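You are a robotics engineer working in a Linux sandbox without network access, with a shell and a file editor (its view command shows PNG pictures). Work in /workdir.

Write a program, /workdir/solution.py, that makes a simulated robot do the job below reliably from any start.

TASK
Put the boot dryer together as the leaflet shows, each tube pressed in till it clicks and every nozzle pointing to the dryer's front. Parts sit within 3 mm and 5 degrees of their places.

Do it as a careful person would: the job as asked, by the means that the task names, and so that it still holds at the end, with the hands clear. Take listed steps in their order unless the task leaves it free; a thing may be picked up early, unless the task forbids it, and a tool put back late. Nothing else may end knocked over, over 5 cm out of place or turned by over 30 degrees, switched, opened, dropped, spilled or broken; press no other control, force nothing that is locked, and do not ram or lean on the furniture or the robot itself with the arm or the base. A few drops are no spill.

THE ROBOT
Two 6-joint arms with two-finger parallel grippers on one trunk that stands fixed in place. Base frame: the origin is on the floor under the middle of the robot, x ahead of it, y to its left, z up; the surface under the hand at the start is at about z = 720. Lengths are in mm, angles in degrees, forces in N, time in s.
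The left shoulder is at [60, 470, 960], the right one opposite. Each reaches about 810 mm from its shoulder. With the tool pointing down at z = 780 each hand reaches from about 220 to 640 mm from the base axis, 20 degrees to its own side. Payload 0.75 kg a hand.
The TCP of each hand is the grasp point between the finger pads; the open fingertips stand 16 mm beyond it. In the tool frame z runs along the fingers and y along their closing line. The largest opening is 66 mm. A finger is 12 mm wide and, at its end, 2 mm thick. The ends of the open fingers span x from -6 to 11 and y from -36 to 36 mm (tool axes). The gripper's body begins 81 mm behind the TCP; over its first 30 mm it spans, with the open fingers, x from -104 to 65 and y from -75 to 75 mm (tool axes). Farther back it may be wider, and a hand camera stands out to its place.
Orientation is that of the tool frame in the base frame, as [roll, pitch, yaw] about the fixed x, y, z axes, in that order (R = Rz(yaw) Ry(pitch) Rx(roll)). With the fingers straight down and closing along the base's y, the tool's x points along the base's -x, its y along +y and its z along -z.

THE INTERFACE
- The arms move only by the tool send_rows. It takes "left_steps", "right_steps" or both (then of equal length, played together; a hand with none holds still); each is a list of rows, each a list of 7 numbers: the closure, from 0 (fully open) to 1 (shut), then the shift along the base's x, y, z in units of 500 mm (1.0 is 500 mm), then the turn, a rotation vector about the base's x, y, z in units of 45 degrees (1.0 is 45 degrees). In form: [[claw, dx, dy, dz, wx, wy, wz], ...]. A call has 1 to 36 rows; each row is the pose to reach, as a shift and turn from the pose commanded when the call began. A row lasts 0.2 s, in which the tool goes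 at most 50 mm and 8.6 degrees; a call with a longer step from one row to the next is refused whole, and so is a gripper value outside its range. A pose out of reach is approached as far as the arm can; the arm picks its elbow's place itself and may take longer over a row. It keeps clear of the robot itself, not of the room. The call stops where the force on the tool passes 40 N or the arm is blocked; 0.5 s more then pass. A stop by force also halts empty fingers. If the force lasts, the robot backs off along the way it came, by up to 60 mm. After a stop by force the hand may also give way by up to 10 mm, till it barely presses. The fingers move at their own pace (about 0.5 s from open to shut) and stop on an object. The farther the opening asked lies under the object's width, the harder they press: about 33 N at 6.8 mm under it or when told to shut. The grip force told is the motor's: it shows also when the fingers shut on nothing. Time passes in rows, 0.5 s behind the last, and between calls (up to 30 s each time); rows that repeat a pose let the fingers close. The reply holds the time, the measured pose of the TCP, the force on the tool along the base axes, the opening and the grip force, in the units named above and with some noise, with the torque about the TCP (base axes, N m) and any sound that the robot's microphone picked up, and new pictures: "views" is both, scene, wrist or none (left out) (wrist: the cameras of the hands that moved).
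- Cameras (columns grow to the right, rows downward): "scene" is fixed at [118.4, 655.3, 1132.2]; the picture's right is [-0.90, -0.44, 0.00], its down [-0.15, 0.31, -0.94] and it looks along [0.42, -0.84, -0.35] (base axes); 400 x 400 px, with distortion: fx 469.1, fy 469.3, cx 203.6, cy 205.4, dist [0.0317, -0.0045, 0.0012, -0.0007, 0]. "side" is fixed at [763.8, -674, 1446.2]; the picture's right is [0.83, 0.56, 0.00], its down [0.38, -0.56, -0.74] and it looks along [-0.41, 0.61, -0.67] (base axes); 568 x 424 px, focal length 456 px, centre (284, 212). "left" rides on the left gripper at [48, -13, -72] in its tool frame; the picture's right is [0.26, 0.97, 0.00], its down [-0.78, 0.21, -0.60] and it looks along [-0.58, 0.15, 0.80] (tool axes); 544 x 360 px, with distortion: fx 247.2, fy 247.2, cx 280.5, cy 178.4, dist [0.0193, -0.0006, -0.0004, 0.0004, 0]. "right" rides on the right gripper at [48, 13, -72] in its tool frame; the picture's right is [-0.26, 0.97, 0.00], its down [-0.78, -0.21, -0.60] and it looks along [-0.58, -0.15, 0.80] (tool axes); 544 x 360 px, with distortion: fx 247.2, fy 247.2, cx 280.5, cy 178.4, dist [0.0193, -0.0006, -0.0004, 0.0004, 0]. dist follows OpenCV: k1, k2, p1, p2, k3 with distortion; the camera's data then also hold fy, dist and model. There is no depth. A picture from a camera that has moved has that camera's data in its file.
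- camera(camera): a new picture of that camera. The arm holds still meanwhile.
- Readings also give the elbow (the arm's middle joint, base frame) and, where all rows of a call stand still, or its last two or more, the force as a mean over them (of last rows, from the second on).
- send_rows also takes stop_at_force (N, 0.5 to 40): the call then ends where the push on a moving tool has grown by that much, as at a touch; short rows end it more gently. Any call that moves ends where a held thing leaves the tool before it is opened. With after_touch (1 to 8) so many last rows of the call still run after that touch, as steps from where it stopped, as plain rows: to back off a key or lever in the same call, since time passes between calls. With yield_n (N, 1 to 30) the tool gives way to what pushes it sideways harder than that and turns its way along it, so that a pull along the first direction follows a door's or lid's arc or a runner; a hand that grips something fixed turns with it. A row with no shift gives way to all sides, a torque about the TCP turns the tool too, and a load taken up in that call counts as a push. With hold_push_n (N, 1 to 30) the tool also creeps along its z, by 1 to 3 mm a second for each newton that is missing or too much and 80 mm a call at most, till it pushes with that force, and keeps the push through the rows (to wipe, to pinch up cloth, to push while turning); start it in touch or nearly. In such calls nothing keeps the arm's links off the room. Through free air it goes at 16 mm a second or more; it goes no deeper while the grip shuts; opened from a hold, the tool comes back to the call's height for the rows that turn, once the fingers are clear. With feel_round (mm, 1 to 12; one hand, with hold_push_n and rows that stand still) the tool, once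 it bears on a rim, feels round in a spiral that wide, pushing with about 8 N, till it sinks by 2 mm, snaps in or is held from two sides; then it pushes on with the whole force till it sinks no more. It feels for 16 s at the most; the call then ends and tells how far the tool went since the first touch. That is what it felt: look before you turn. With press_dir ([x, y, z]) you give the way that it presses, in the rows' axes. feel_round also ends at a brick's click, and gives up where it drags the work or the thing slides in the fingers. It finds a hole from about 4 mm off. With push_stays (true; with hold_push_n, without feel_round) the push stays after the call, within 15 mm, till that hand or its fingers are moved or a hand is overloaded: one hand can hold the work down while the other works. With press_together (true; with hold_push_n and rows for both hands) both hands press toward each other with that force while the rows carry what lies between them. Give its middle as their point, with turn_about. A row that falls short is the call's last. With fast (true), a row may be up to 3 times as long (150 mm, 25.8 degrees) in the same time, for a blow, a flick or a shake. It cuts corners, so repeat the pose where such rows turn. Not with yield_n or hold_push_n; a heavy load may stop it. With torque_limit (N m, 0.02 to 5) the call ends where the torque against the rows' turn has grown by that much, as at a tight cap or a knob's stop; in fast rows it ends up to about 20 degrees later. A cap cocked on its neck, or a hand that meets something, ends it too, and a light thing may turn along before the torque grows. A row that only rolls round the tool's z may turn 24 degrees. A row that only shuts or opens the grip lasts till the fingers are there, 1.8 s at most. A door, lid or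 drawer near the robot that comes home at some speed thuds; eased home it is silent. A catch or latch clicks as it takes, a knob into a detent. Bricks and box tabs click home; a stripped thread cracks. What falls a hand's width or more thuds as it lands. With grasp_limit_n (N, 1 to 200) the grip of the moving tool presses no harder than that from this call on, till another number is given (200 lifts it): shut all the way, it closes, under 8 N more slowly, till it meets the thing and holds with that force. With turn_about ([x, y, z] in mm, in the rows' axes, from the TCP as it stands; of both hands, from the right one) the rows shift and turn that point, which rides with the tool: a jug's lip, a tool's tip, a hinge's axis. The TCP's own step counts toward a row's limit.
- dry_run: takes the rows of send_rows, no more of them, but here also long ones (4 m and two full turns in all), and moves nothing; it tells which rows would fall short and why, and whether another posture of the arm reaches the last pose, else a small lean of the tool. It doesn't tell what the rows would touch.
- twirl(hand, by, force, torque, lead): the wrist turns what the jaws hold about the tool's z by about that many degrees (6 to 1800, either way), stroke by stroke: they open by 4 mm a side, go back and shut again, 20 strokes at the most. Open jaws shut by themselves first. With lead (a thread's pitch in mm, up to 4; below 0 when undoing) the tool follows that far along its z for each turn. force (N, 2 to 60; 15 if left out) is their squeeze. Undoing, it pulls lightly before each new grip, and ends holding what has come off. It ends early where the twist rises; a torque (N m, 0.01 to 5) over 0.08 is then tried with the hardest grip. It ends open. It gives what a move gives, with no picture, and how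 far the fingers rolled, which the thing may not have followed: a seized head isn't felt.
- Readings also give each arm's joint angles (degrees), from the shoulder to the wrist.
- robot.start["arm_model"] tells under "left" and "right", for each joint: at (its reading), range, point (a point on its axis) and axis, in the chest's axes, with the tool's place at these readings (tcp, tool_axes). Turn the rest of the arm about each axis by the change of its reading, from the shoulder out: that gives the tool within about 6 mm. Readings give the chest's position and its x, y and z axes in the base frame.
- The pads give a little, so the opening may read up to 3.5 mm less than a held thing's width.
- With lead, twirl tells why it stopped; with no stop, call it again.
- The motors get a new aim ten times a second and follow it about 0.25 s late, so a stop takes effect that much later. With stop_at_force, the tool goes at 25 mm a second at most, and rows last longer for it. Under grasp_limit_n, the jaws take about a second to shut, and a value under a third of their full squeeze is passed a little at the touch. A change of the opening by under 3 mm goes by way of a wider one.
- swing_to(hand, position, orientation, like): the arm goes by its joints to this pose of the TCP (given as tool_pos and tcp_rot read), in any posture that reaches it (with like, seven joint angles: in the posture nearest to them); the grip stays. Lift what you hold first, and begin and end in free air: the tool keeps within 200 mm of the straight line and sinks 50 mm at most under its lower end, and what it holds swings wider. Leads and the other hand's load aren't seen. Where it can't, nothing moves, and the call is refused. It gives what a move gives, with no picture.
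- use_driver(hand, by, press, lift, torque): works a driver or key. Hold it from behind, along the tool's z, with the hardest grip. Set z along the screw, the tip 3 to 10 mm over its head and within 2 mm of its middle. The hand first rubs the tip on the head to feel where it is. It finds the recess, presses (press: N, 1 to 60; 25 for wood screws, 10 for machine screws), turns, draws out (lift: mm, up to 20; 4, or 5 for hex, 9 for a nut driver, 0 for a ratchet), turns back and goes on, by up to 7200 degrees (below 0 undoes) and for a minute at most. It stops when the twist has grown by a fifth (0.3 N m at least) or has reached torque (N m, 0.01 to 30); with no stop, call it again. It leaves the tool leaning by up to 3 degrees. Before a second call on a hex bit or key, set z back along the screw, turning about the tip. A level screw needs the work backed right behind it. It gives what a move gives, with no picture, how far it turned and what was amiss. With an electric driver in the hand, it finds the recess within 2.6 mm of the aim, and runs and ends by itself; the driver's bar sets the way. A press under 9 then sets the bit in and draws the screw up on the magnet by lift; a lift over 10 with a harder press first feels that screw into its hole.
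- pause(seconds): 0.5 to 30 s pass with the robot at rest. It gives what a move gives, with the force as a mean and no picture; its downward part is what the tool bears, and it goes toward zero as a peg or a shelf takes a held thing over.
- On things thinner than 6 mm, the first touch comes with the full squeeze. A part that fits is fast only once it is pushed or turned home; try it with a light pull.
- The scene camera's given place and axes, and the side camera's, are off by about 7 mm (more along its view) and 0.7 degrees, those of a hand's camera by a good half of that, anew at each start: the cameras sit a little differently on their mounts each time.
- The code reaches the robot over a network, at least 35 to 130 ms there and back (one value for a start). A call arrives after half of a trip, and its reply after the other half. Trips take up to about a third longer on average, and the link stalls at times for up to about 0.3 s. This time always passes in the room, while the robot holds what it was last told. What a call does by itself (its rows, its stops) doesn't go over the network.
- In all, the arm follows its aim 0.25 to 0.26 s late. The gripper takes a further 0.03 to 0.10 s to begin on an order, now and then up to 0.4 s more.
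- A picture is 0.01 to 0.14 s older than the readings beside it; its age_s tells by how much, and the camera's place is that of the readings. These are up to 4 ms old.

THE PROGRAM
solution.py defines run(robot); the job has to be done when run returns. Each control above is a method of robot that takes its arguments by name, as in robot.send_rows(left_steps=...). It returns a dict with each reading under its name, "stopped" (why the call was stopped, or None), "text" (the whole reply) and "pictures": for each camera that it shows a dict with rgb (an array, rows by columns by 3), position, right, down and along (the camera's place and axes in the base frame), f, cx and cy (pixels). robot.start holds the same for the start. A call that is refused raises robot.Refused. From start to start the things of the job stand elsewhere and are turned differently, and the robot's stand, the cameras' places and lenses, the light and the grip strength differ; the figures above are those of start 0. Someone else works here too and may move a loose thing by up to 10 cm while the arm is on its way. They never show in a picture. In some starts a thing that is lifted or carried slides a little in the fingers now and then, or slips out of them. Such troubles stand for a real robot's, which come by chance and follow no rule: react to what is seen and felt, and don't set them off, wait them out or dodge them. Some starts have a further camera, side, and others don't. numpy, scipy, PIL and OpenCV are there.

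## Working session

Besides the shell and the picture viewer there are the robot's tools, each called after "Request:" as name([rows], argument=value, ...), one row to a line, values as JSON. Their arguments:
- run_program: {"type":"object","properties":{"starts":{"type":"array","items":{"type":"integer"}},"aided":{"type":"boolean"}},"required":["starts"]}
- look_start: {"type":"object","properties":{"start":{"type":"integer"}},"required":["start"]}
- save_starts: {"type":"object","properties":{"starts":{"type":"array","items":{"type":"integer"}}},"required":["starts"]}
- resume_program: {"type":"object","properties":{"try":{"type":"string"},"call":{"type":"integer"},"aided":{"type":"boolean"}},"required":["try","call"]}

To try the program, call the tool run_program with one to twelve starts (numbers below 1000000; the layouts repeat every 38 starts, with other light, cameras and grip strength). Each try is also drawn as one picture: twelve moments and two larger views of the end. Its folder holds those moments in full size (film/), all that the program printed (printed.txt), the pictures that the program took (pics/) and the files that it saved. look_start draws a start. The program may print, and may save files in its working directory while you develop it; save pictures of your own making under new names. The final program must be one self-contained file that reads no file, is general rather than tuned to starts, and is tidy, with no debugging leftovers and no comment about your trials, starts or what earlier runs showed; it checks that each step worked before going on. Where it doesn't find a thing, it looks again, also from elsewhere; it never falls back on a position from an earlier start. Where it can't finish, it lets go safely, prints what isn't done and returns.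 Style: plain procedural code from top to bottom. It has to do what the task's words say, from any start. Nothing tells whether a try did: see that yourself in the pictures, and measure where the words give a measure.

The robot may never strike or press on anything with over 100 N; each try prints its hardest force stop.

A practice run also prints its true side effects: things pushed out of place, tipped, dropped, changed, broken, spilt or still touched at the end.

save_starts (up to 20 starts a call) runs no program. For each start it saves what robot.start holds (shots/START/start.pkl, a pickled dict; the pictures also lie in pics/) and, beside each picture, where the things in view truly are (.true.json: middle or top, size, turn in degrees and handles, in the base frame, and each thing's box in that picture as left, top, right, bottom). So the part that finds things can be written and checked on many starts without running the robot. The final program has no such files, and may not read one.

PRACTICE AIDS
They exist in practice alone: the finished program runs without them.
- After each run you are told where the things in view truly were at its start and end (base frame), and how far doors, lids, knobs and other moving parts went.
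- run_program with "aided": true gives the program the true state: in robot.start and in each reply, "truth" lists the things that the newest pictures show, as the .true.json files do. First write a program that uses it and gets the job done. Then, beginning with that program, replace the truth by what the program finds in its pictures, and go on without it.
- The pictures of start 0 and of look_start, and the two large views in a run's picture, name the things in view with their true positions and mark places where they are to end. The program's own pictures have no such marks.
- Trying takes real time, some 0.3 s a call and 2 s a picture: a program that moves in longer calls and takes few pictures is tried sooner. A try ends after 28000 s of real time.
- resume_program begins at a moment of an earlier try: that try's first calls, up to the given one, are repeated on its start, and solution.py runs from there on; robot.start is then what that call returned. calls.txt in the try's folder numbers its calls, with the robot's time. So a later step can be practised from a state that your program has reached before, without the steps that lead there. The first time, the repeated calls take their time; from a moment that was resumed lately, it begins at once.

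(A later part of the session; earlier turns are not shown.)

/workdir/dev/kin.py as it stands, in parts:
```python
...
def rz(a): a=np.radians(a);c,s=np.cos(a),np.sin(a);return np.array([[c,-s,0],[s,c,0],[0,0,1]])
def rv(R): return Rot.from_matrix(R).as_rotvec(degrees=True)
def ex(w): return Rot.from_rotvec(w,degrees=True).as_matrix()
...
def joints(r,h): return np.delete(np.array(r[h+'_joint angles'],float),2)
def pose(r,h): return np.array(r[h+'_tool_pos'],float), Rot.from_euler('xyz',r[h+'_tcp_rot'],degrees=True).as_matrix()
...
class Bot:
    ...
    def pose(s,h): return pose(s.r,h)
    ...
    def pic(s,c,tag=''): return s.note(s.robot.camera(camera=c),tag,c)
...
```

View /workdir/v/a.png

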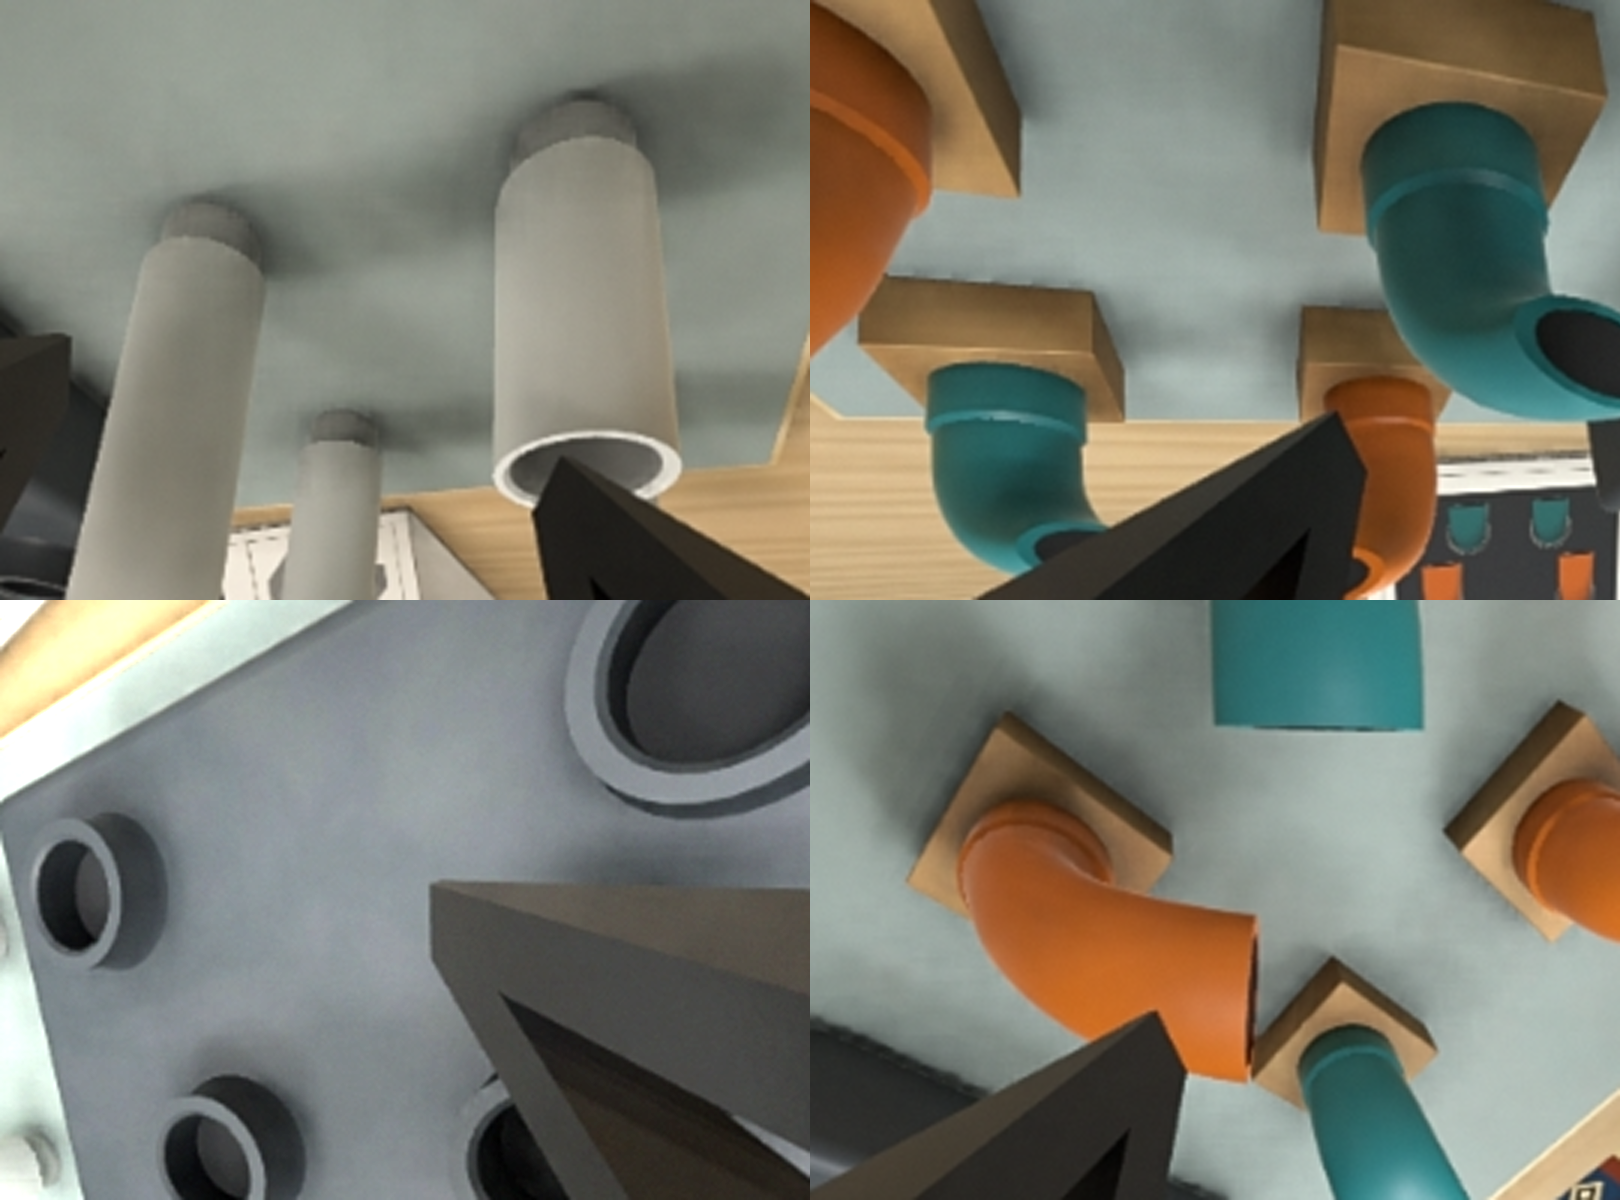

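```bash
cd /workdir; cat > dev/vis.py <<'E'
import numpy as np, cv2
from kin import *
def unit(v): return v/np.maximum(np.linalg.norm(v,axis=-1,keepdims=True),1e-9)
def frame(R=np.eye(3),p=(0,0,0)):
    T=np.eye(4);T[:3,:3]=R;T[:3,3]=p;return T
def apply(T,P): return np.asarray(P)@T[:3,:3].T+T[:3,3]
inv=np.linalg.inv
def loft(rings):
    rings=np.array(rings,float);K,N=rings.shape[:2];V=rings.reshape(-1,3)
    i=np.arange(K*N).reshape(K,N);j=np.roll(i,-1,1)
    Q=np.stack([i[:-1],j[:-1],j[1:],i[1:]],-1).reshape(-1,4)
    f=np.arange(len(Q)).reshape(K-1,N)
    E=np.vstack([np.stack([i[:-1],i[1:],f,np.roll(f,1,1)],-1).reshape(-1,4),np.stack([i[1:-1],j[1:-1],f[:-1],f[1:]],-1).reshape(-1,4)])
    n=unit(np.cross(V[Q[:,2]]-V[Q[:,0]],V[Q[:,3]]-V[Q[:,1]]))
    return dict(V=V,Q=Q,E=E,n=n,sharp=(n[E[:,2]]*n[E[:,3]]).sum(1)<0.75)
def join(*ms):
    v=np.cumsum([0]+[len(m['V']) for m in ms]);f=np.cumsum([0]+[len(m['Q']) for m in ms])
    return dict(V=np.vstack([m['V'] for m in ms]),Q=np.vstack([m['Q']+a for m,a in zip(ms,v)]),E=np.vstack([m['E']+[a,a,b,b] for m,a,b in zip(ms,v,f)]),n=np.vstack([m['n'] for m in ms]),sharp=np.hstack([m['sharp'] for m in ms]))
A=np.radians(np.arange(0,360,12.));CIRC=np.c_[np.cos(A),np.sin(A),0*A]
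def turned(prof,x=0,y=0): return [CIRC*max(r,.01)+[x,y,z] for r,z in prof]
def rect(a,b,z,x=0,y=0): return np.array([[a,b,z],[-a,b,z],[-a,-b,z],[a,-b,z]])+[x,y,0]
def box(a,b,z0,z1,x=0,y=0): return loft([rect(.01,.01,z0,x,y),rect(a,b,z0,x,y),rect(a,b,z1,x,y),rect(.01,.01,z1,x,y)])
def rrect(a,b,r,z):
    t=np.radians(np.add.outer([0,90,180,270],np.linspace(0,90,5)))
    c=rect(a-r,b-r,z)[:,None]+max(r,.01)*np.stack([np.cos(t),np.sin(t),0*t],-1);return c.reshape(-1,3)
G=dict(ba=85,bb=125,br=8,bz0=3,bz=62,sfx=-37,sfy=45,srx=43,sry=75,sro=21,sri=16,sz=76,sd=17,
  tr=18.5,tri=15,tsr=14.5,tsh=17,ha=25,hz=20,
  nsr=14.5,nz0=17,ncr=18.5,ncz=31,nr=17,
  o_s0=10,o_R=42,o_A=75,o_s1=18,o_a=21,o_b=12,o_ma=1,o_mb=1,t_s0=6,t_R=30,t_A=70,t_s1=10,t_a=21,t_b=12,t_ma=1,t_mb=1,wa=160,wb=390,wx=-30,wz=0)
def base(g):
    r=g['br'];R=[rrect(g['ba'],g['bb'],r,g['bz0'])]+[rrect(g['ba']-r+r*np.cos(t),g['bb']-r+r*np.cos(t),r*np.cos(t),g['bz']-r+r*np.sin(t)) for t in np.radians([0,22.5,45,67.5,90])]+[rrect(.02,.02,.01,g['bz'])]
    S=[loft(turned([(g['sro'],g['bz']),(g['sro'],g['sz']),(g['sri'],g['sz']),(g['sri'],g['sz']-g['sd'])],x,s*y)) for x,y in((g['sfx'],g['sfy']),(g['srx'],g['sry'])) for s in(1,-1)]
    return join(loft(R),*S)
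def tube(g,L): return loft(turned([(g['tsr']-2,30),(g['tsr']-2,0),(g['tsr'],0),(g['tsr'],g['tsh']),(g['tr'],g['tsh']),(g['tr'],L),(g['tri'],L),(g['tri'],L-60),(0,L-60)]))
def nozzle(g,k):
    R=turned([(0,0),(g['nsr'],0),(g['nsr'],g['nz0']),(g['ncr'],g['nz0']),(g['ncr'],g['ncz'])])
    s0,Rb,An,s1=g[k+'_s0'],g[k+'_R'],np.radians(g[k+'_A']),g[k+'_s1'];tot=s0+Rb*An+s1
    for s in np.r_[0,s0+Rb*An*np.linspace(0,1,9),tot]:
        t=np.clip((s-s0)/Rb,0,An);e=max(0,s-s0-Rb*An);d=np.array([-np.sin(t),0,np.cos(t)]);u=np.array([np.cos(t),0,np.sin(t)])
        c=np.array([-Rb+Rb*np.cos(t),0,g['ncz']+min(s,s0)+Rb*np.sin(t)])+e*d
        a=g['nr']+(g[k+'_a']-g['nr'])*(s/tot)**g[k+'_ma'];b=g['nr']+(g[k+'_b']-g['nr'])*(s/tot)**g[k+'_mb']
        R.append(c+CIRC[:,:1]*b*u+CIRC[:,1:2]*[0,a,0])
    R.append(c+(R[-1]-c)*.001)
    return loft(R)
def board(g): return join(box(g['wa'],g['wb'],-11,g['wz'],g['wx']))
def holders(g): return join(*[box(g['ha'],g['ha'],0,g['hz'],x,y) for x in(55,-60) for y in(-215,-320)])
def view(pic):
    K=np.array([[pic['f'],0,pic['cx']],[0,pic.get('fy',pic['f']),pic['cy']],[0,0,1]])
    im=pic['rgb']
    if 'dist' in pic: im=cv2.undistort(im,K,np.array(pic['dist']))
    R=Rot.from_matrix(np.array([pic['right'],pic['down'],pic['along']]).T).as_matrix()
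    f=cv2.GaussianBlur(np.log(im.astype(np.float32)+20),(0,0),0.7)
    gx=cv2.Scharr(f,-1,1,0)/32;gy=cv2.Scharr(f,-1,0,1)/32
    return dict(rgb=im,K=K,T=frame(R,pic['position']),g=np.dstack([gx,gy]))
def project(v,P): return P[...,:2]/np.maximum(P[...,2:],1)*np.diag(v['K'])[:2]+v['K'][:2,2]
def contour(v,m,T,gap=4):
    """T: object in camera. returns edge vertex ids, t, points, plane normals"""
    V=apply(T,m['V']);n=m['n']@T[:3,:3].T;E=m['E']
    front=(n*V[m['Q']].mean(1)).sum(1)<0
    f0,f1=front[E[:,2]],front[E[:,3]]
    k=np.flatnonzero(((f0!=f1)|(m['sharp']&(f0|f1))))
    a,b=V[E[k,0]],V[E[k,1]]
    t=(np.arange(0,1,1/1.)+0.5)
    ln=np.linalg.norm(np.cross(unit(a),unit(b)),axis=1)*v['K'][0,0]/gap
    cnt=np.diff(np.floor(np.r_[0,np.cumsum(ln)])).astype(int)
    e=np.repeat(np.arange(len(k)),cnt);t=(np.arange(len(e))-np.repeat(np.cumsum(cnt)-cnt,cnt)+.5)/cnt[e]
    P=a[e]+(b[e]-a[e])*t[:,None];k=k[e]
    out=n[E[k,2]]+n[E[k,3]]
    pl=np.cross(a[e],b[e]);pl*=np.sign((pl*out).sum(1))[:,None]
    sm=~m['sharp'][k];pl[sm]=(out-unit(P)*(out*unit(P)).sum(1)[:,None])[sm]
    uv=project(v,P);h,w=v['rgb'].shape[:2]
    ok=(P[:,2]>15)&(uv>5).all(1)&(uv<[w-6,h-6]).all(1)
    return dict(i=E[k,:2][ok],t=t[ok],P=P[ok],uv=uv[ok],n=unit(pl[ok,:2]),sil=(f0!=f1)[k][ok])
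def hidden(P,m,T,margin=1.5):
    V=apply(T,m['V']);q=V[m['Q']];n=m['n']@T[:3,:3].T;d=(n*q.mean(1)).sum(1);fr=d<0;q,n,d=q[fr],n[fr],d[fr]
    res=np.zeros(len(P),bool);D=unit(P)
    c=V.mean(0);ax=unit(c);cs=(unit(V)@ax).min()
    idx=np.flatnonzero(D@ax>(cs-1e-3 if cs>0 else -1))
    if not len(idx) or not len(q): return res
    D=D[idx].astype(np.float32);ins=np.ones((len(idx),len(q)),bool)
    for s in range(4): ins&=D@np.cross(q[:,s],q[:,(s+1)%4]).T.astype(np.float32)<=0
    a,b=np.nonzero(ins);t=d[b]/np.minimum((D[a]*n[b]).sum(1),-1e-6)
    res[idx[a[t<np.linalg.norm(P[idx[a]],axis=1)-margin]]]=True
    return res
def strength(v,uv,n):
    """uv (...,2) n (...,2) -> edge strength"""
    sh=uv.shape[:-1];m=uv.reshape(len(uv),-1,2).astype(np.float32)
    gx=cv2.remap(v['g'][...,:3],m,None,cv2.INTER_LINEAR).reshape(*sh,3);gy=cv2.remap(v['g'][...,3:],m,None,cv2.INTER_LINEAR).reshape(*sh,3)
    gn=gx*n[...,:1]+gy*n[...,1:];gt=gy*n[...,:1]-gx*n[...,1:]
    def mag(g): l=g.mean(-1); return np.sqrt(l*l+3*((g-l[...,None])**2).sum(-1))
    return np.maximum(mag(gn)-1.5*mag(gt),0)
def search(v,c,sig):
    R=max(2.5*sig,2.5);o=np.arange(-np.ceil(R),np.ceil(R)+.1,.5)
    s=strength(v,c['uv'][:,None]+c['n'][:,None]*o[None,:,None],c['n'][:,None])
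    pk=(s[:,1:-1]>=s[:,:-2])&(s[:,1:-1]>s[:,2:])
    l,m,r=s[:,:-2],s[:,1:-1],s[:,2:]
    off=o[1:-1]+.25*(l-r)/np.minimum(l-2*m+r,-1e-9)
    w=pk*m**2/(m**2+.025**2)*np.exp(-.5*(off/sig)**2)
    b=w.argmax(1);i=np.arange(len(b));return np.where(pk[i,b],off[i,b],0),w[i,b]
def draw(v,cs,s=2,cols=None):
    im=cv2.resize(v['rgb'][:,:,::-1],None,fx=s,fy=s,interpolation=cv2.INTER_CUBIC)
    for j,c in enumerate(cs):
        for p in c['uv']: cv2.circle(im,tuple(int(x) for x in np.round((p+.5)*s-.5)),1 if s>2 else 0,(0,0,255) if cols is None else cols[j],-1)
    return im
E
cat > dev/geo.py <<'E'
import sys;sys.path.insert(0,'/workdir/dev')
from vis import *
from scipy.optimize import least_squares
def meshes(g): return dict(base=base(g),long=tube(g,157),short=tube(g,92),orange=nozzle(g,'o'),teal=nozzle(g,'t'),board=board(g),holders=holders(g))
LAY=[('base',0,0,0,0),('board',0,0,0,0),('holders',0,0,0,0),('long',-60,215,0,0),('long',55,320,0,0),('short',55,215,0,0),('short',-60,320,0,0),('orange',55,-215,3,35),('orange',-60,-320,3,60),('teal',55,-320,3,-50),('teal',-60,-215,3,-25)]
OBJ=[(k,frame(rz(a),(x,y,z))) for k,x,y,z,a in LAY]
def fmask(v,h):
    m=np.zeros(v['rgb'].shape[:2],np.uint8)
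    if h=='right': P=[[(0,195),(205,130),(222,157),(185,360),(0,360)],[(368,88),(544,90),(544,360),(520,360),(368,125)]]
    elif h=='left': P=[[(0,115),(198,105),(198,140),(45,360),(0,360)],[(352,145),(544,205),(544,360),(385,360),(342,170)]]
    else: P=[]
    for p in P: cv2.fillPoly(m,[np.array(p)],1)
    return cv2.dilate(m,np.ones((9,9)))>0
def conts(v,M,C,gap=4):
    Ci=inv(C);cs=[]
    for k,T in OBJ:
        c=contour(v,M[k],Ci@T,gap if k not in('board',) else gap*2);c['k']=k;c['T']=T;cs.append(c)
    P=np.vstack([c['P'] for c in cs]);hid=np.zeros(len(P),bool)
    for k,T in OBJ: hid|=hidden(P,M[k],Ci@T)
    uv=np.vstack([c['uv'] for c in cs]).astype(int);hid|=v['mask'][uv[:,1],uv[:,0]]
    for c,h in zip(cs,np.split(hid,np.cumsum([len(c['P']) for c in cs])[:-1])):
        for a in('i','t','P','uv','n','sil'): c[a]=c[a][~h]
    return cs
def cat(cs): return {a:np.concatenate([c[a] for c in cs]) for a in('P','uv','n')}
def jac(v,P,n):
    f=v['K'][0,0];g=np.c_[n,-(n*P[:,:2]).sum(1)/P[:,2]]*f/P[:,2:]
    return np.c_[g,np.radians(np.cross(P,g))]
def step(x): return frame(ex(x[3:]),x[:3])
def coarse(v,c,R=30):
    H,W=v['rgb'].shape[:2];yy,xx=np.mgrid[:H,:W];uv=np.dstack([xx,yy]).astype(np.float32)
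    if 'om' not in v:
        v['om']=[]
        for a in np.arange(8)*np.pi/8:
            s=strength(v,uv,np.array([np.cos(a),np.sin(a)],np.float32));s=s**2/(s**2+.03**2);s=cv2.dilate(s.astype(np.float32),np.ones((5,5)));s=cv2.GaussianBlur(s,(0,0),2)-cv2.GaussianBlur(s,(0,0),12)
            v['om'].append(s*~v['mask'])
        v['om']=np.array(v['om'])
    b=np.round(np.arctan2(c['n'][:,1],c['n'][:,0])/(np.pi/8)).astype(int)%8
    W_=np.stack(np.meshgrid(np.arange(-7,7.1,.7),np.arange(-7,7.1,.7),np.arange(-6,6.1,1.5)),-1).reshape(-1,3)
    piv=np.array([0,-5,80.]);P=(c['P'][::2]-piv)@ex(W_).transpose(0,2,1)+piv;u=np.round(project(v,P)).astype(int)
    sc=v['om'][b[::2],np.clip(u[...,1],0,H-1),np.clip(u[...,0],0,W-1)].sum(1);w=W_[sc.argmax()]
    return frame(ex(w),piv-ex(w)@piv)
def fitcam(v,M,C,sigs=(8,6,4,3,2,1.5,1,1)):
    for sig in sigs:
        c=cat(conts(v,M,C));d,w=search(v,c,sig);J=jac(v,c['P'],c['n'])
        x=np.linalg.solve(J.T@(J*w[:,None])+np.diag([1,1,1,2,2,2.])*.05*sig**2,J.T@(w*d));C=C@inv(step(x))
    return C,w.mean()
if __name__=='__main__':
    M=meshes(G);VS=[];ims=[]
    for run,b in [('005_start4',(470,20,731)),('005_start9',(420,-30,731))]:
        L=pickle.load(open(f'/workdir/runs/{run}/log.pkl','rb'))
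        for i,l in enumerate(L):
            if i and l['r']['pictures'] and i<67:
                h=l['h'];v=view(l['r']['pictures'][h]);v['mask']=fmask(v,h);C0=frame(p=-np.array(b))@v['T']
                C=C0@inv(coarse(v,cat(conts(v,M,C0))));C,q=fitcam(v,M,C);v.pop('om')
                v.update(C=C,C0=C0,h=h,run=run,i=i,q=q,tool=frame(p=-np.array(b))@frame(*pose(l['r'],h)[::-1]),j=joints(l['r'],h));VS.append(v)
                D=C@inv(C0);print(run,i,h,round(q,2),np.round(rv(D[:3,:3]),1),np.round(apply(D,v['tool'][:3,3])-v['tool'][:3,3],1))
                if i in(3,5,10,13,58,61) and run=='005_start4': ims.append(draw(v,conts(v,M,C,2),1.5))
    pickle.dump(VS,open('dev/vs.pkl','wb'))
    cv2.imwrite('v/a.png',np.vstack([np.hstack(ims[i:i+2]) for i in(0,2,4)]))
E
time python3 dev/geo.py
```

```text
005_start4 2 right 0.67 [0.3 0.4 2.4] [ 6.1 -3.6  2.9]
005_start4 3 right 0.64 [-0.3  0.3  3. ] [ 3.6 -6.6  2.5]
005_start4 4 right 0.65 [0.3 0.8 2.7] [5.1 0.9 2.5]
005_start4 5 right 0.66 [-0.1  1.8  2.7] [2.1 4.7 1.8]
005_start4 6 right 0.63 [-0.8  1.7  2.8] [-1.2  4.1  1.7]
005_start4 7 right 0.6 [0.  0.5 2.7] [ 5.1 -0.9  2. ]
005_start4 8 right 0.71 [-3.5  1.5  3.5] [2.4 0.9 8.8]
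005_start4 9 right 0.72 [-0.8  1.   2.9] [-3.  -4.4  3.9]
005_start4 10 right 0.56 [-1.2 -0.3  2.3] [ 6.4 -6.   1.3]
005_start4 11 right 0.54 [-0.9 -0.1  3.1] [ 9.3 -3.7  3. ]
005_start4 12 right 0.44 [-2.  -1.2  2.4] [ 4.7 -1.1  2.6]
005_start4 13 right 0.39 [-1.9 -1.4  2.1] [ 2.7 -2.1  2.4]
005_start4 14 right 0.53 [-1.9 -1.   2.4] [ 5.1 -1.6  4.8]
005_start4 15 right 0.69 [-0.7  0.5  2.4] [ 9.3 -7.6  3.1]
005_start4 58 left 0.82 [ 1.6 -2.2 -2.2] [-2.3  0.8  0.3]
005_start4 59 left 0.78 [ 1.6 -2.3 -2.8] [-2.7 -0.6  0.7]
005_start4 60 left 0.72 [ 1.6 -2.  -2.7] [0.6 3.3 1.1]
005_start4 61 left 0.55 [ 1.2 -3.  -2.2] [-2.4 -2.7  1.3]
005_start4 62 left 0.52 [ 0.9 -2.4 -3. ] [ 0.8 -2.3  2.9]
005_start4 63 left 0.45 [ 0.6 -2.2 -3.2] [-1.4 -3.6  1.4]
005_start4 64 left 0.38 [ 0.7 -3.7 -3.6] [-4.8 -3.5  2.1]
005_start4 65 left 0.39 [ 1.5 -1.8 -3.2] [-1.9 -5.3  3. ]
005_start4 66 left 0.62 [ 1.1 -2.8 -1.8] [-2.6 -2.4  1. ]
005_start9 2 right 0.64 [-2.3 -3.3 -0.5] [-1.3 -3.1  3.6]
005_start9 3 right 0.62 [-2.5 -3.   0.2] [-2.6  1.   2.1]
005_start9 4 right 0.6 [-2.1 -2.7 -0.2] [ 2.5 -5.1  3.3]
005_start9 5 right 0.67 [-2.3 -2.  -0.1] [ 7.3 -2.6  1.4]
005_start9 6 right 0.66 [-2.4 -1.6 -0. ] [7.1 1.1 2.3]
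005_start9 7 right 0.57 [-2.1 -1.3 -0. ] [ 1.5 -5.1  4.8]
005_start9 8 right 0.71 [-4.4 -1.1  0.3] [0.7 4.7 3.5]
005_start9 9 right 0.73 [-2.6 -2.1  0. ] [2.6 4.8 1.8]
005_start9 10 right 0.56 [-0.6 -2.4 -0.4] [-2.4  0.8  2.9]
005_start9 11 right 0.48 [-0.3 -1.9  0.1] [-0.5 -1.2  2.9]
005_start9 12 right 0.44 [ 0.3 -0.8  0.8] [-3.6  0.8  0.9]
005_start9 13 right 0.36 [0.9 0.7 1.4] [-4.6  1.9  2.4]
005_start9 14 right 0.49 [ 0.2 -1.9  0.5] [-2.9 -0.8  2.3]
005_start9 15 right 0.64 [-0.9 -2.4 -1.3] [1.7 0.4 3.9]
005_start9 58 left 0.78 [-1.5 -1.8 -1. ] [-3.4 -4.   6.4]
005_start9 59 left 0.51 [-2.5 -0.8 -1.4] [-1.  -3.4  6.5]
005_start9 60 left 0.56 [-1.4 -2.1 -0.9] [-3.9 -1.   7.2]
005_start9 61 left 0.54 [-1.5 -1.9 -1. ] [-7.8 -6.5  9.7]
005_start9 62 left 0.56 [-1.7 -0.9 -1.1] [-4.1 -1.6 10.7]
005_start9 63 left 0.39 [-5.3  0.2 -1.4] [-1.   1.3  4.9]
005_start9 64 left 0.45 [-3.4 -2.4 -1.5] [-5.   1.4  7.1]
005_start9 65 left 0.47 [-1.2 -1.8 -1. ] [-5.3 -1.4  9.5]
005_start9 66 left 0.62 [-1.7 -1.6 -0.8] [-5.6 -7.2  8.5]
real	0m55.481s
user	0m57.510s
sys	0m4.669s
```

View /workdir/v/a.png

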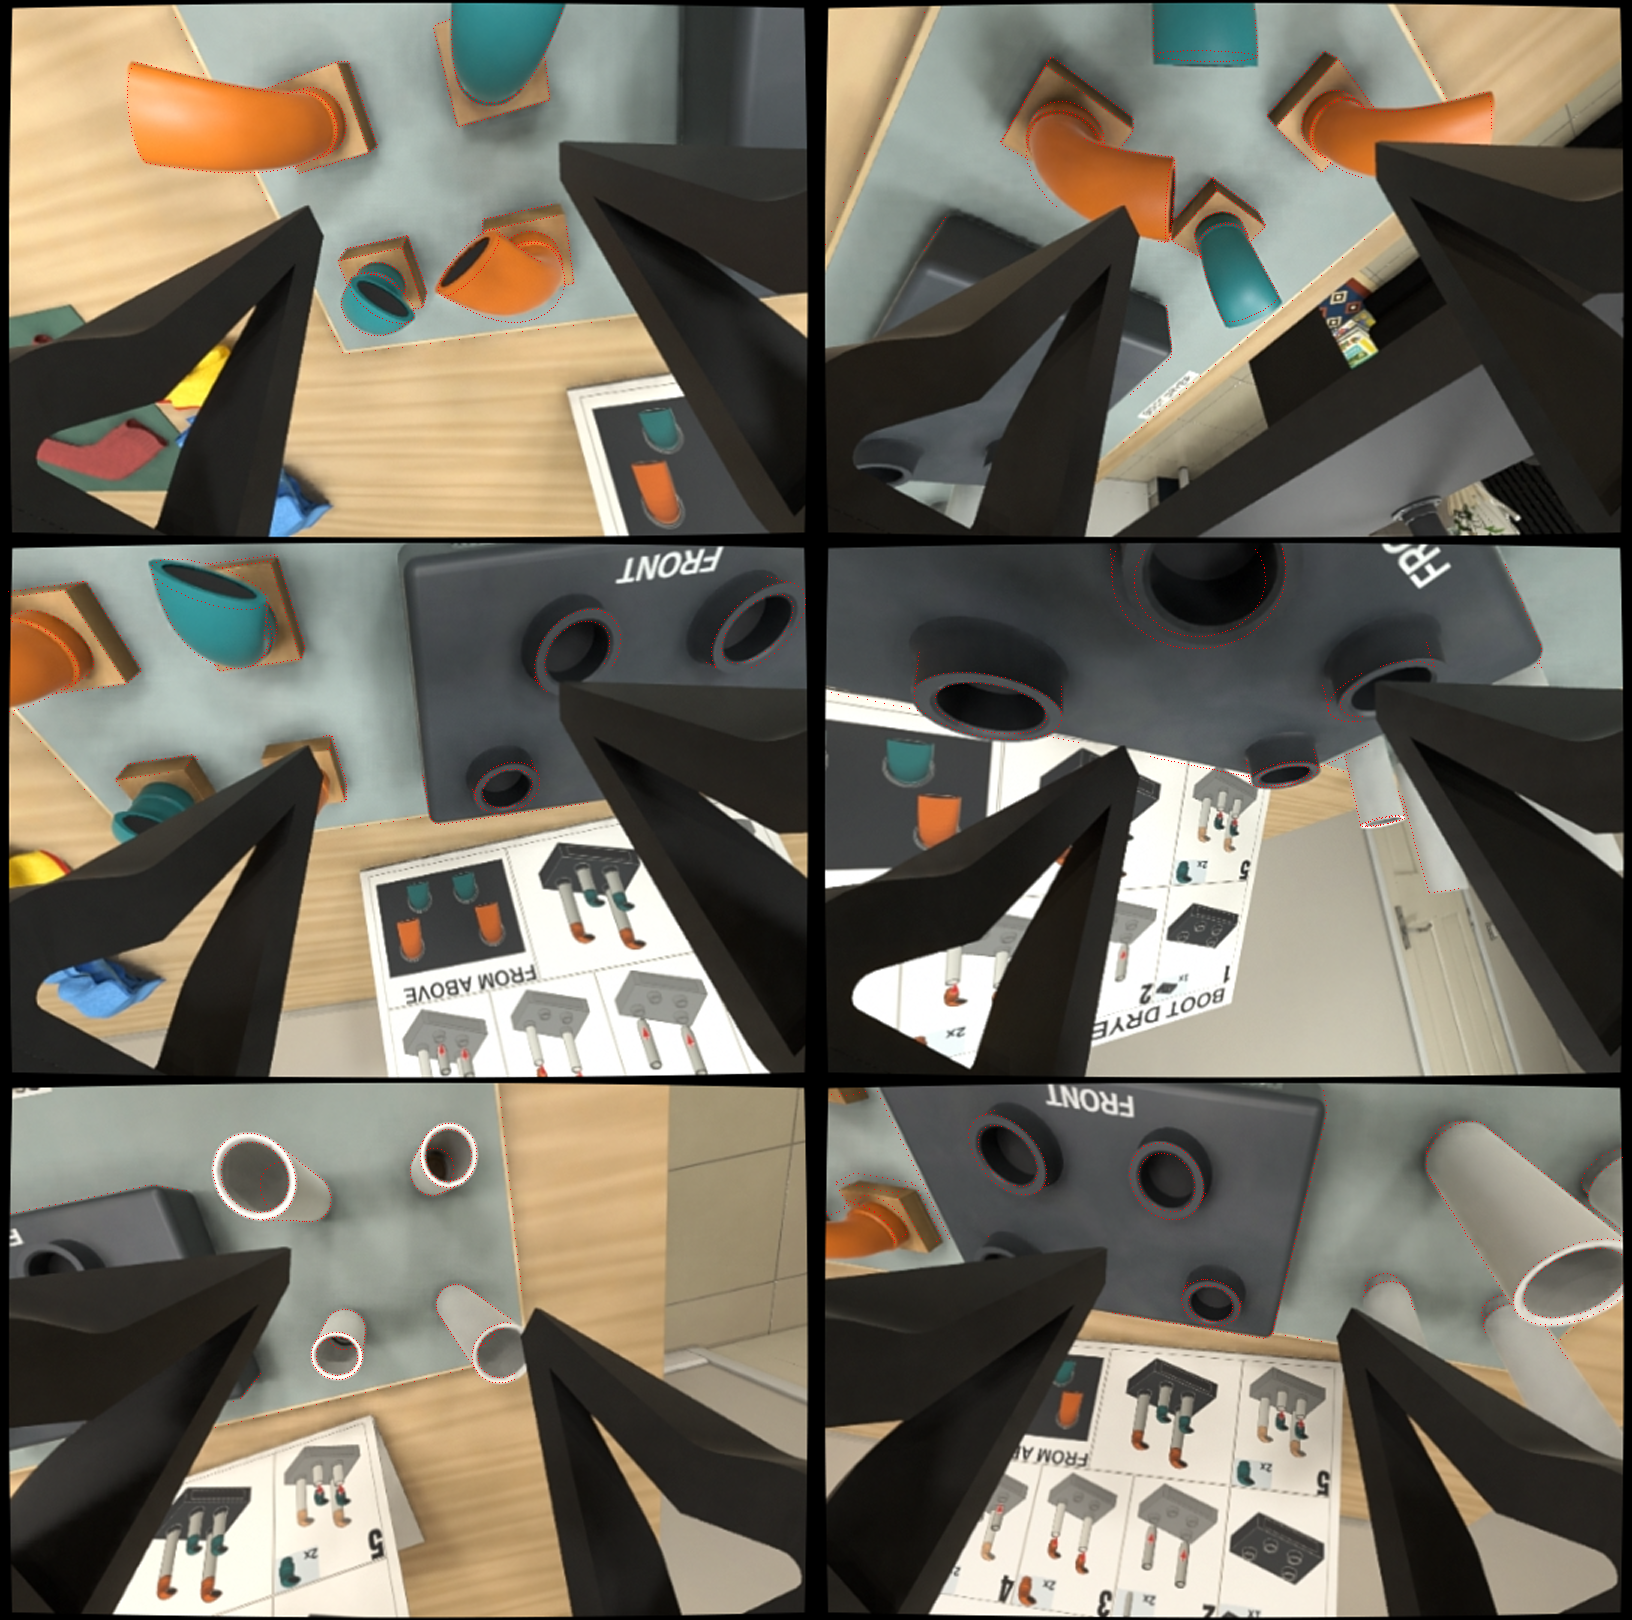

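```bash
cd /workdir; python3 - <<'E'
import re
s=open('dev/vis.py').read()
s=s.replace("""    if 'dist' in pic: im=cv2.undistort(im,K,np.array(pic['dist']))
""","""    h,w=im.shape[:2];mx,my=cv2.initUndistortRectifyMap(K,np.array(pic.get('dist',[0.]*5)),None,K,(w,h),cv2.CV_32FC1)
    im=cv2.remap(im,mx,my,cv2.INTER_CUBIC,borderMode=cv2.BORDER_REPLICATE);rim=(mx<2)|(my<2)|(mx>w-3)|(my>h-3)
""").replace("return dict(rgb=im,K=K,","return dict(rgb=im,K=K,rim=rim,")
s=s.replace("[(g['sro'],g['bz']),(g['sro'],g['sz']),(g['sri'],g['sz']),(g['sri'],g['sz']-g['sd'])]","[(g['sro'],g['bz']),(g['sro'],g['sz']),(g['sri'],g['sz']),(g['sri']-1.2,g['sz']-2.4),(g['sri']-1.2,g['bz'])]")
s=s.replace("def base(g):","import os,json\nif os.path.exists('/workdir/dev/G.json'): G.update(json.load(open('/workdir/dev/G.json')))\ndef base(g):")
open('dev/vis.py','w').write(s)
s=open('dev/geo.py').read()
s=s.replace("return cv2.dilate(m,np.ones((9,9)))>0","return (cv2.dilate(m,np.ones((9,9)))>0)|v['rim']")
open('dev/geo.py','w').write(s)
E
cat > dev/geo2.py <<'E'
from geo import *
import json
VS=pickle.load(open('dev/vs.pkl','rb'))
keys=[k for k in G if k not in('sd','nsr','nz0','bz0','wz')]
g=dict(G)
for it,sig in enumerate([3,3,2,2,2,1.5,1.5,1,1,1,.8,.8]):
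    M=meshes(g);dM=[meshes({**g,k:g[k]+.01}) for k in keys]
    dV={n:np.stack([(d[n]['V']-M[n]['V'])/.01 for d in dM],-1) for n in M}
    H=np.eye(len(keys))*2;b=np.zeros(len(keys));keep=[];qs=[]
    for v in VS:
        cs=conts(v,M,v['C']);c=cat(cs);d,w=search(v,c,sig);J=jac(v,c['P'],c['n']);Ri=v['C'][:3,:3].T
        dP=np.concatenate([(Ri@x['T'][:3,:3])@(dV[x['k']][x['i'][:,0]]*(1-x['t'])[:,None,None]+dV[x['k']][x['i'][:,1]]*x['t'][:,None,None]) for x in cs])
        Jg=np.einsum('pi,pik->pk',J[:,:3],dP)
        Hc=np.linalg.inv(J.T@(J*w[:,None])+np.eye(6)*.1);Hcg=J.T@(Jg*w[:,None]);bc=J.T@(w*d)
        H+=Jg.T@(Jg*w[:,None])-Hcg.T@Hc@Hcg;b+=Jg.T@(w*d)-Hcg.T@Hc@bc;keep.append((Hc,Hcg,bc));qs.append(w.mean())
    x=np.linalg.solve(H,b)
    for k,a in zip(keys,x): g[k]+=a
    for v,(Hc,Hcg,bc) in zip(VS,keep): v['C']=v['C']@inv(step(Hc@(bc-Hcg@x)))
    print(sig,np.mean(qs))
print({k:round(float(a),2) for k,a in g.items()})
json.dump({k:round(float(a),2) for k,a in g.items()},open('dev/G.json','w'));pickle.dump(VS,open('dev/vs.pkl','wb'))
M=meshes(g);ims=[draw(v,conts(v,M,v['C'],2),3)[:540] for v in VS if v['run']=='005_start4' and v['i'] in(5,10,13)]
cv2.imwrite('v/a.png',np.vstack(ims))
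E
python3 dev/geo.py >/dev/null; time python3 dev/geo2.py
```

```text
3 0.794615513612024
3 0.8288526233431136
2 0.8058301362552889
2 0.8159287956414435
2 0.8221998191605269
1.5 0.7964954660364896
1.5 0.7976394649603578
1 0.7428126460529996
1 0.7442044687400099
1 0.7446732333824798
0.8 0.7069240010732907
0.8 0.707960595198548
{'ba': 84.8, 'bb': 124.59, 'br': 6.54, 'bz0': 3.0, 'bz': 57.53, 'sfx': -40.21, 'sfy': 45.05, 'srx': 42.02, 'sry': 75.04, 'sro': 20.49, 'sri': 15.23, 'sz': 74.78, 'sd': 17.0, 'tr': 18.64, 'tri': 15.16, 'tsr': 14.62, 'tsh': 17.44, 'ha': 24.92, 'hz': 18.88, 'nsr': 14.5, 'nz0': 17.0, 'ncr': 18.45, 'ncz': 29.89, 'nr': 18.38, 'o_s0': 3.51, 'o_R': 52.0, 'o_A': 77.64, 'o_s1': 9.63, 'o_a': 21.08, 'o_b': 7.09, 'o_ma': 1.98, 'o_mb': 0.45, 't_s0': 7.46, 't_R': 34.51, 't_A': 76.77, 't_s1': 5.72, 't_a': 20.9, 't_b': 6.59, 't_ma': 2.39, 't_mb': 0.62, 'wa': 158.15, 'wb': 388.85, 'wx': -30.18, 'wz': 0.0}
real	0m31.981s
user	0m44.331s
sys	0m1.058s
```

View /workdir/v/a.png

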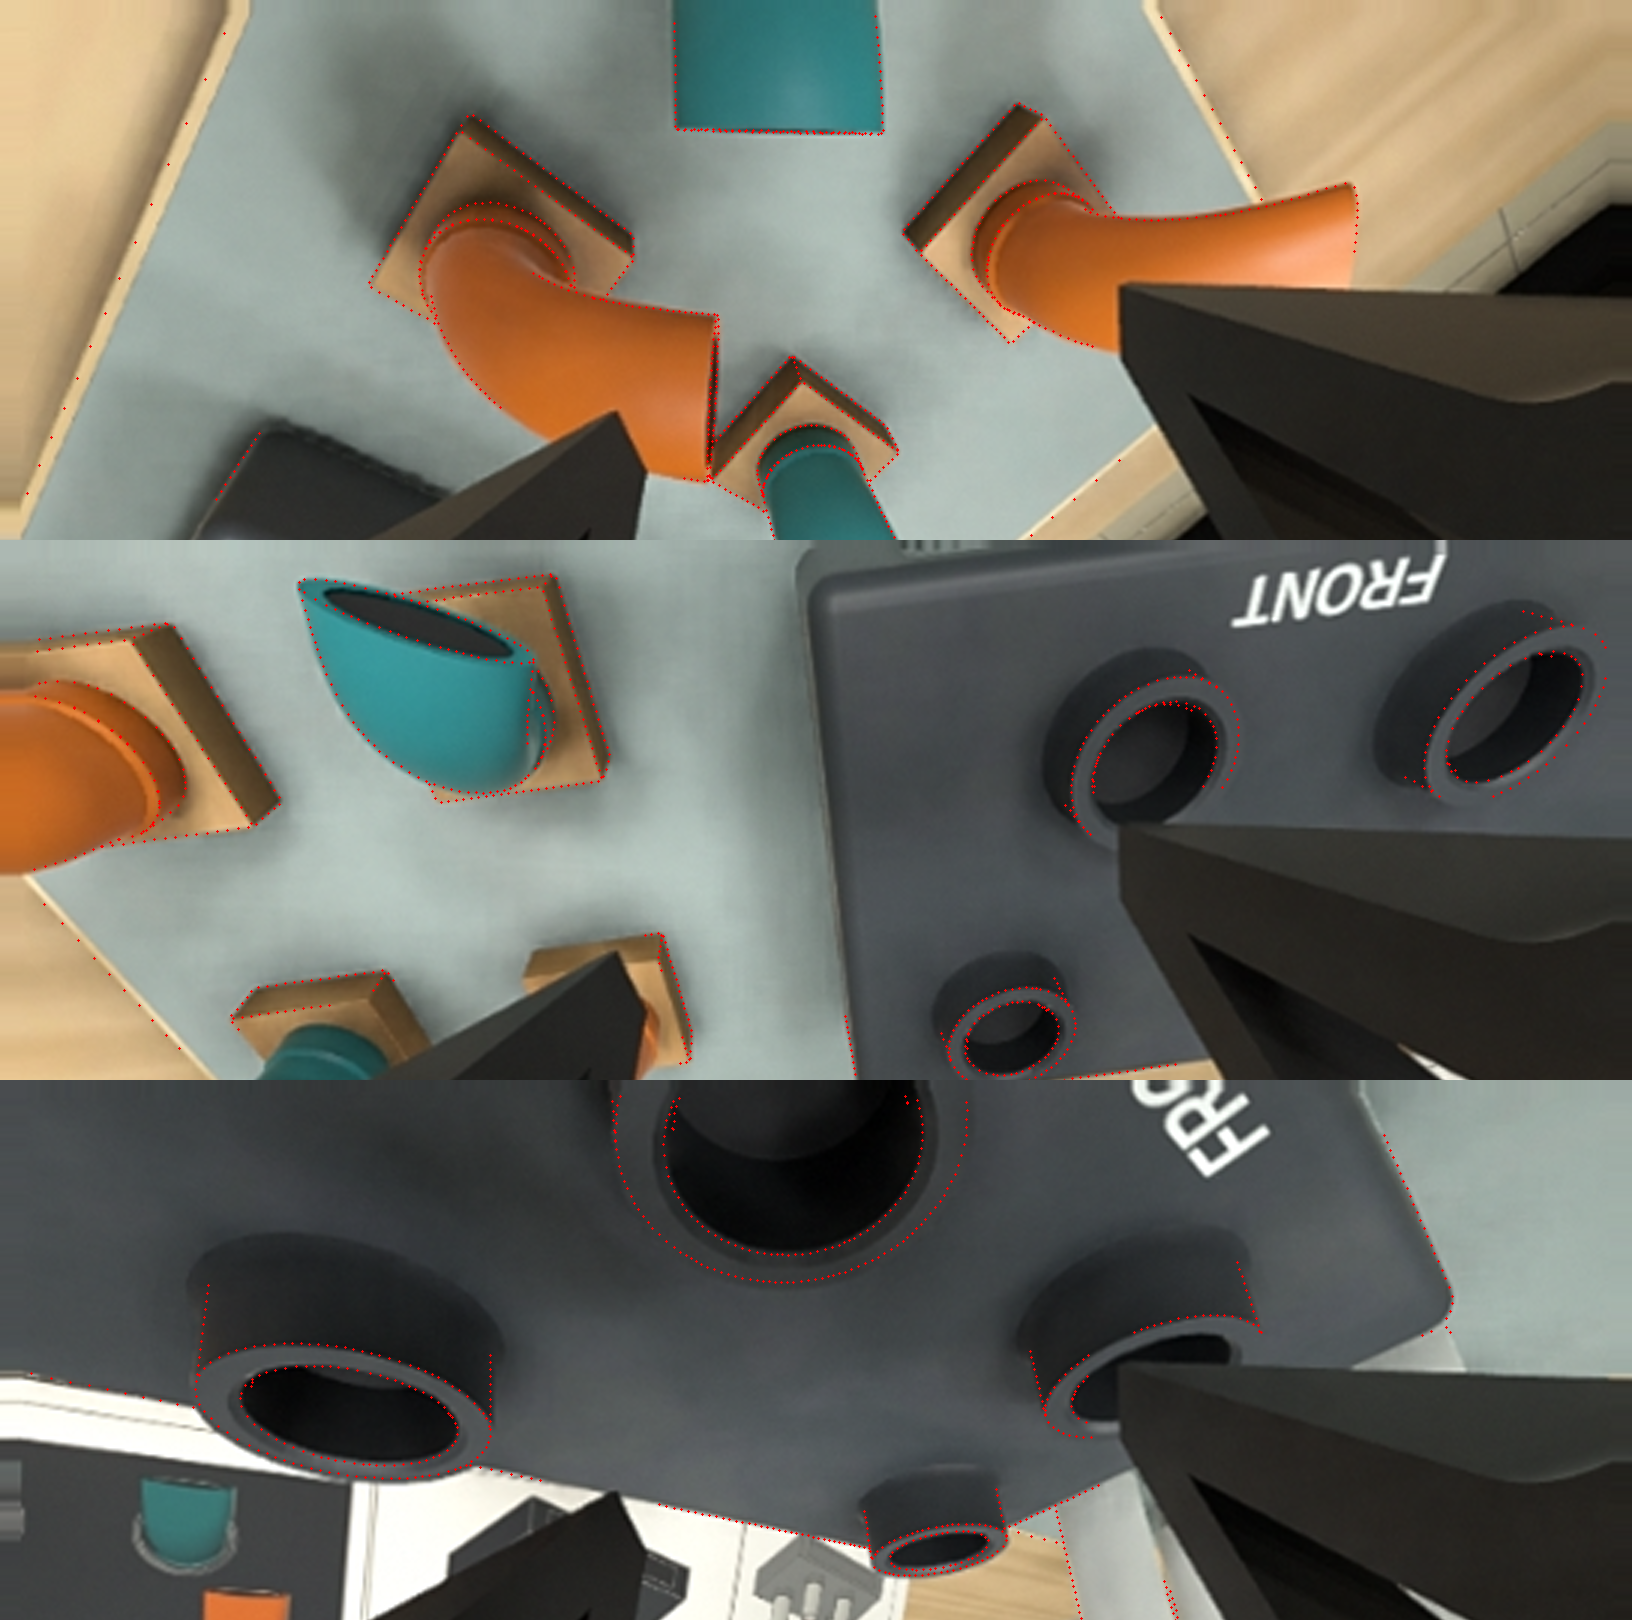

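```bash
cd /workdir; python3 - <<'E'
import json
s=open('dev/vis.py').read()
s=s.replace("[(g['sro'],g['bz']),(g['sro'],g['sz']),(g['sri'],g['sz']),(g['sri']-1.2,g['sz']-2.4),(g['sri']-1.2,g['bz'])]","[(g['srb']+.3,g['bz']),(g['srb'],g['bz']),(g['sro'],g['sz']),(g['src'],g['sz']),(g['sri'],g['sz']-g['sch']),(g['sri'],g['bz'])]")
s=s.replace("box(g['wa'],g['wb'],-11,g['wz'],g['wx'])","box(g['wa'],g['wb'],-.1,g['wz'],g['wx'])")
s=s.replace("sharp=(n[E[:,2]]*n[E[:,3]]).sum(1)<0.75","sharp=(n[E[:,2]]*n[E[:,3]]).sum(1)<0.8")
s=s.replace("return dict(i=E[k,:2][ok],t=t[ok],P=P[ok],","return dict(i=E[k,:2][ok],t=t[ok],P=P[ok],out=unit(out[ok]),")
s=s.replace("g['ncr'],g['ncz'])])","g['ncr'],g['ncz'])])").replace("c=np.array([-Rb+Rb*np.cos(t),0,g['ncz']+","c=np.array([-Rb+Rb*np.cos(t),0,g['ncz']+1+")
open('dev/vis.py','w').write(s)
s=open('dev/geo.py').read()
s=s.replace("P=np.vstack([c['P'] for c in cs]);hid","P=np.vstack([c['P']+.4*c['out'] for c in cs]);hid")
open('dev/geo.py','w').write(s)
g=json.load(open('dev/G.json'));g.update(srb=22,sro=21,src=16.5,sri=15,sch=1.5,sz=75.5,wa=156,wb=386,nr=17.3);json.dump(g,open('dev/G.json','w'))
E
python3 dev/geo2.py | tail -2; python3 dev/geo2.py | tail -2;  python3 - <<'E'
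import pickle,cv2,numpy as np,sys
sys.path.insert(0,'dev')
from vis import *
L=pickle.load(open(f'/workdir/runs/005_start4/log.pkl','rb'))
ims=[]
for i in(66,67,68,69):
    v=view(L[i]['r']['pictures']['left']);print(L[i]['r']['left_grip_width'])
    im=cv2.resize((255*(v['rgb'][:,:,::-1]/255.)**.5).astype(np.uint8),None,fx=1.5,fy=1.5,interpolation=cv2.INTER_CUBIC)
    for x in range(0,544,50): cv2.line(im,(int(x*1.5),0),(int(x*1.5),8),(0,0,255));cv2.putText(im,str(x),(int(x*1.5),20),0,.4,(0,0,255))
    for y in range(50,360,50): cv2.line(im,(0,int(y*1.5)),(8,int(y*1.5)),(0,0,255));cv2.putText(im,str(y),(10,int(y*1.5)),0,.4,(0,0,255))
    ims.append(im)
cv2.imwrite('v/b.png',np.vstack([np.hstack(ims[:2]),np.hstack(ims[2:])]))
E
```

```text
0.8 0.7211640561740917
{'ba': 84.78, 'bb': 124.72, 'br': 7.16, 'bz0': 3.0, 'bz': 57.65, 'sfx': -39.9, 'sfy': 45.03, 'srx': 42.27, 'sry': 75.0, 'sro': 20.58, 'sri': 15.06, 'sz': 74.64, 'sd': 17.0, 'tr': 18.63, 'tri': 15.15, 'tsr': 14.71, 'tsh': 17.19, 'ha': 24.96, 'hz': 18.75, 'nsr': 14.5, 'nz0': 17.0, 'ncr': 18.49, 'ncz': 29.82, 'nr': 17.08, 'o_s0': 2.62, 'o_R': 51.82, 'o_A': 77.43, 'o_s1': 10.02, 'o_a': 20.96, 'o_b': 6.95, 'o_ma': 0.99, 'o_mb': 0.55, 't_s0': 6.6, 't_R': 34.33, 't_A': 76.53, 't_s1': 5.98, 't_a': 20.81, 't_b': 6.48, 't_ma': 1.15, 't_mb': 0.76, 'wa': 155.81, 'wb': 385.72, 'wx': -29.9, 'wz': 0.0, 'srb': 22.89, 'src': 15.13, 'sch': 1.91}
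0.8 0.7212625535653155
{'ba': 84.79, 'bb': 124.72, 'br': 7.18, 'bz0': 3.0, 'bz': 57.68, 'sfx': -39.92, 'sfy': 45.04, 'srx': 42.26, 'sry': 75.02, 'sro': 20.52, 'sri': 15.07, 'sz': 74.6, 'sd': 17.0, 'tr': 18.63, 'tri': 15.15, 'tsr': 14.7, 'tsh': 17.2, 'ha': 24.96, 'hz': 18.75, 'nsr': 14.5, 'nz0': 17.0, 'ncr': 18.52, 'ncz': 30.02, 'nr': 16.8, 'o_s0': 2.37, 'o_R': 51.89, 'o_A': 77.35, 'o_s1': 10.04, 'o_a': 20.95, 'o_b': 6.91, 'o_ma': 0.89, 'o_mb': 0.59, 't_s0': 6.57, 't_R': 34.12, 't_A': 76.53, 't_s1': 6.14, 't_a': 20.76, 't_b': 6.48, 't_ma': 1.01, 't_mb': 0.77, 'wa': 155.8, 'wb': 385.71, 'wx': -29.91, 'wz': 0.0, 'srb': 22.89, 'src': 15.13, 'sch': 1.78}
66.0
49.9
36.0
19.9
```

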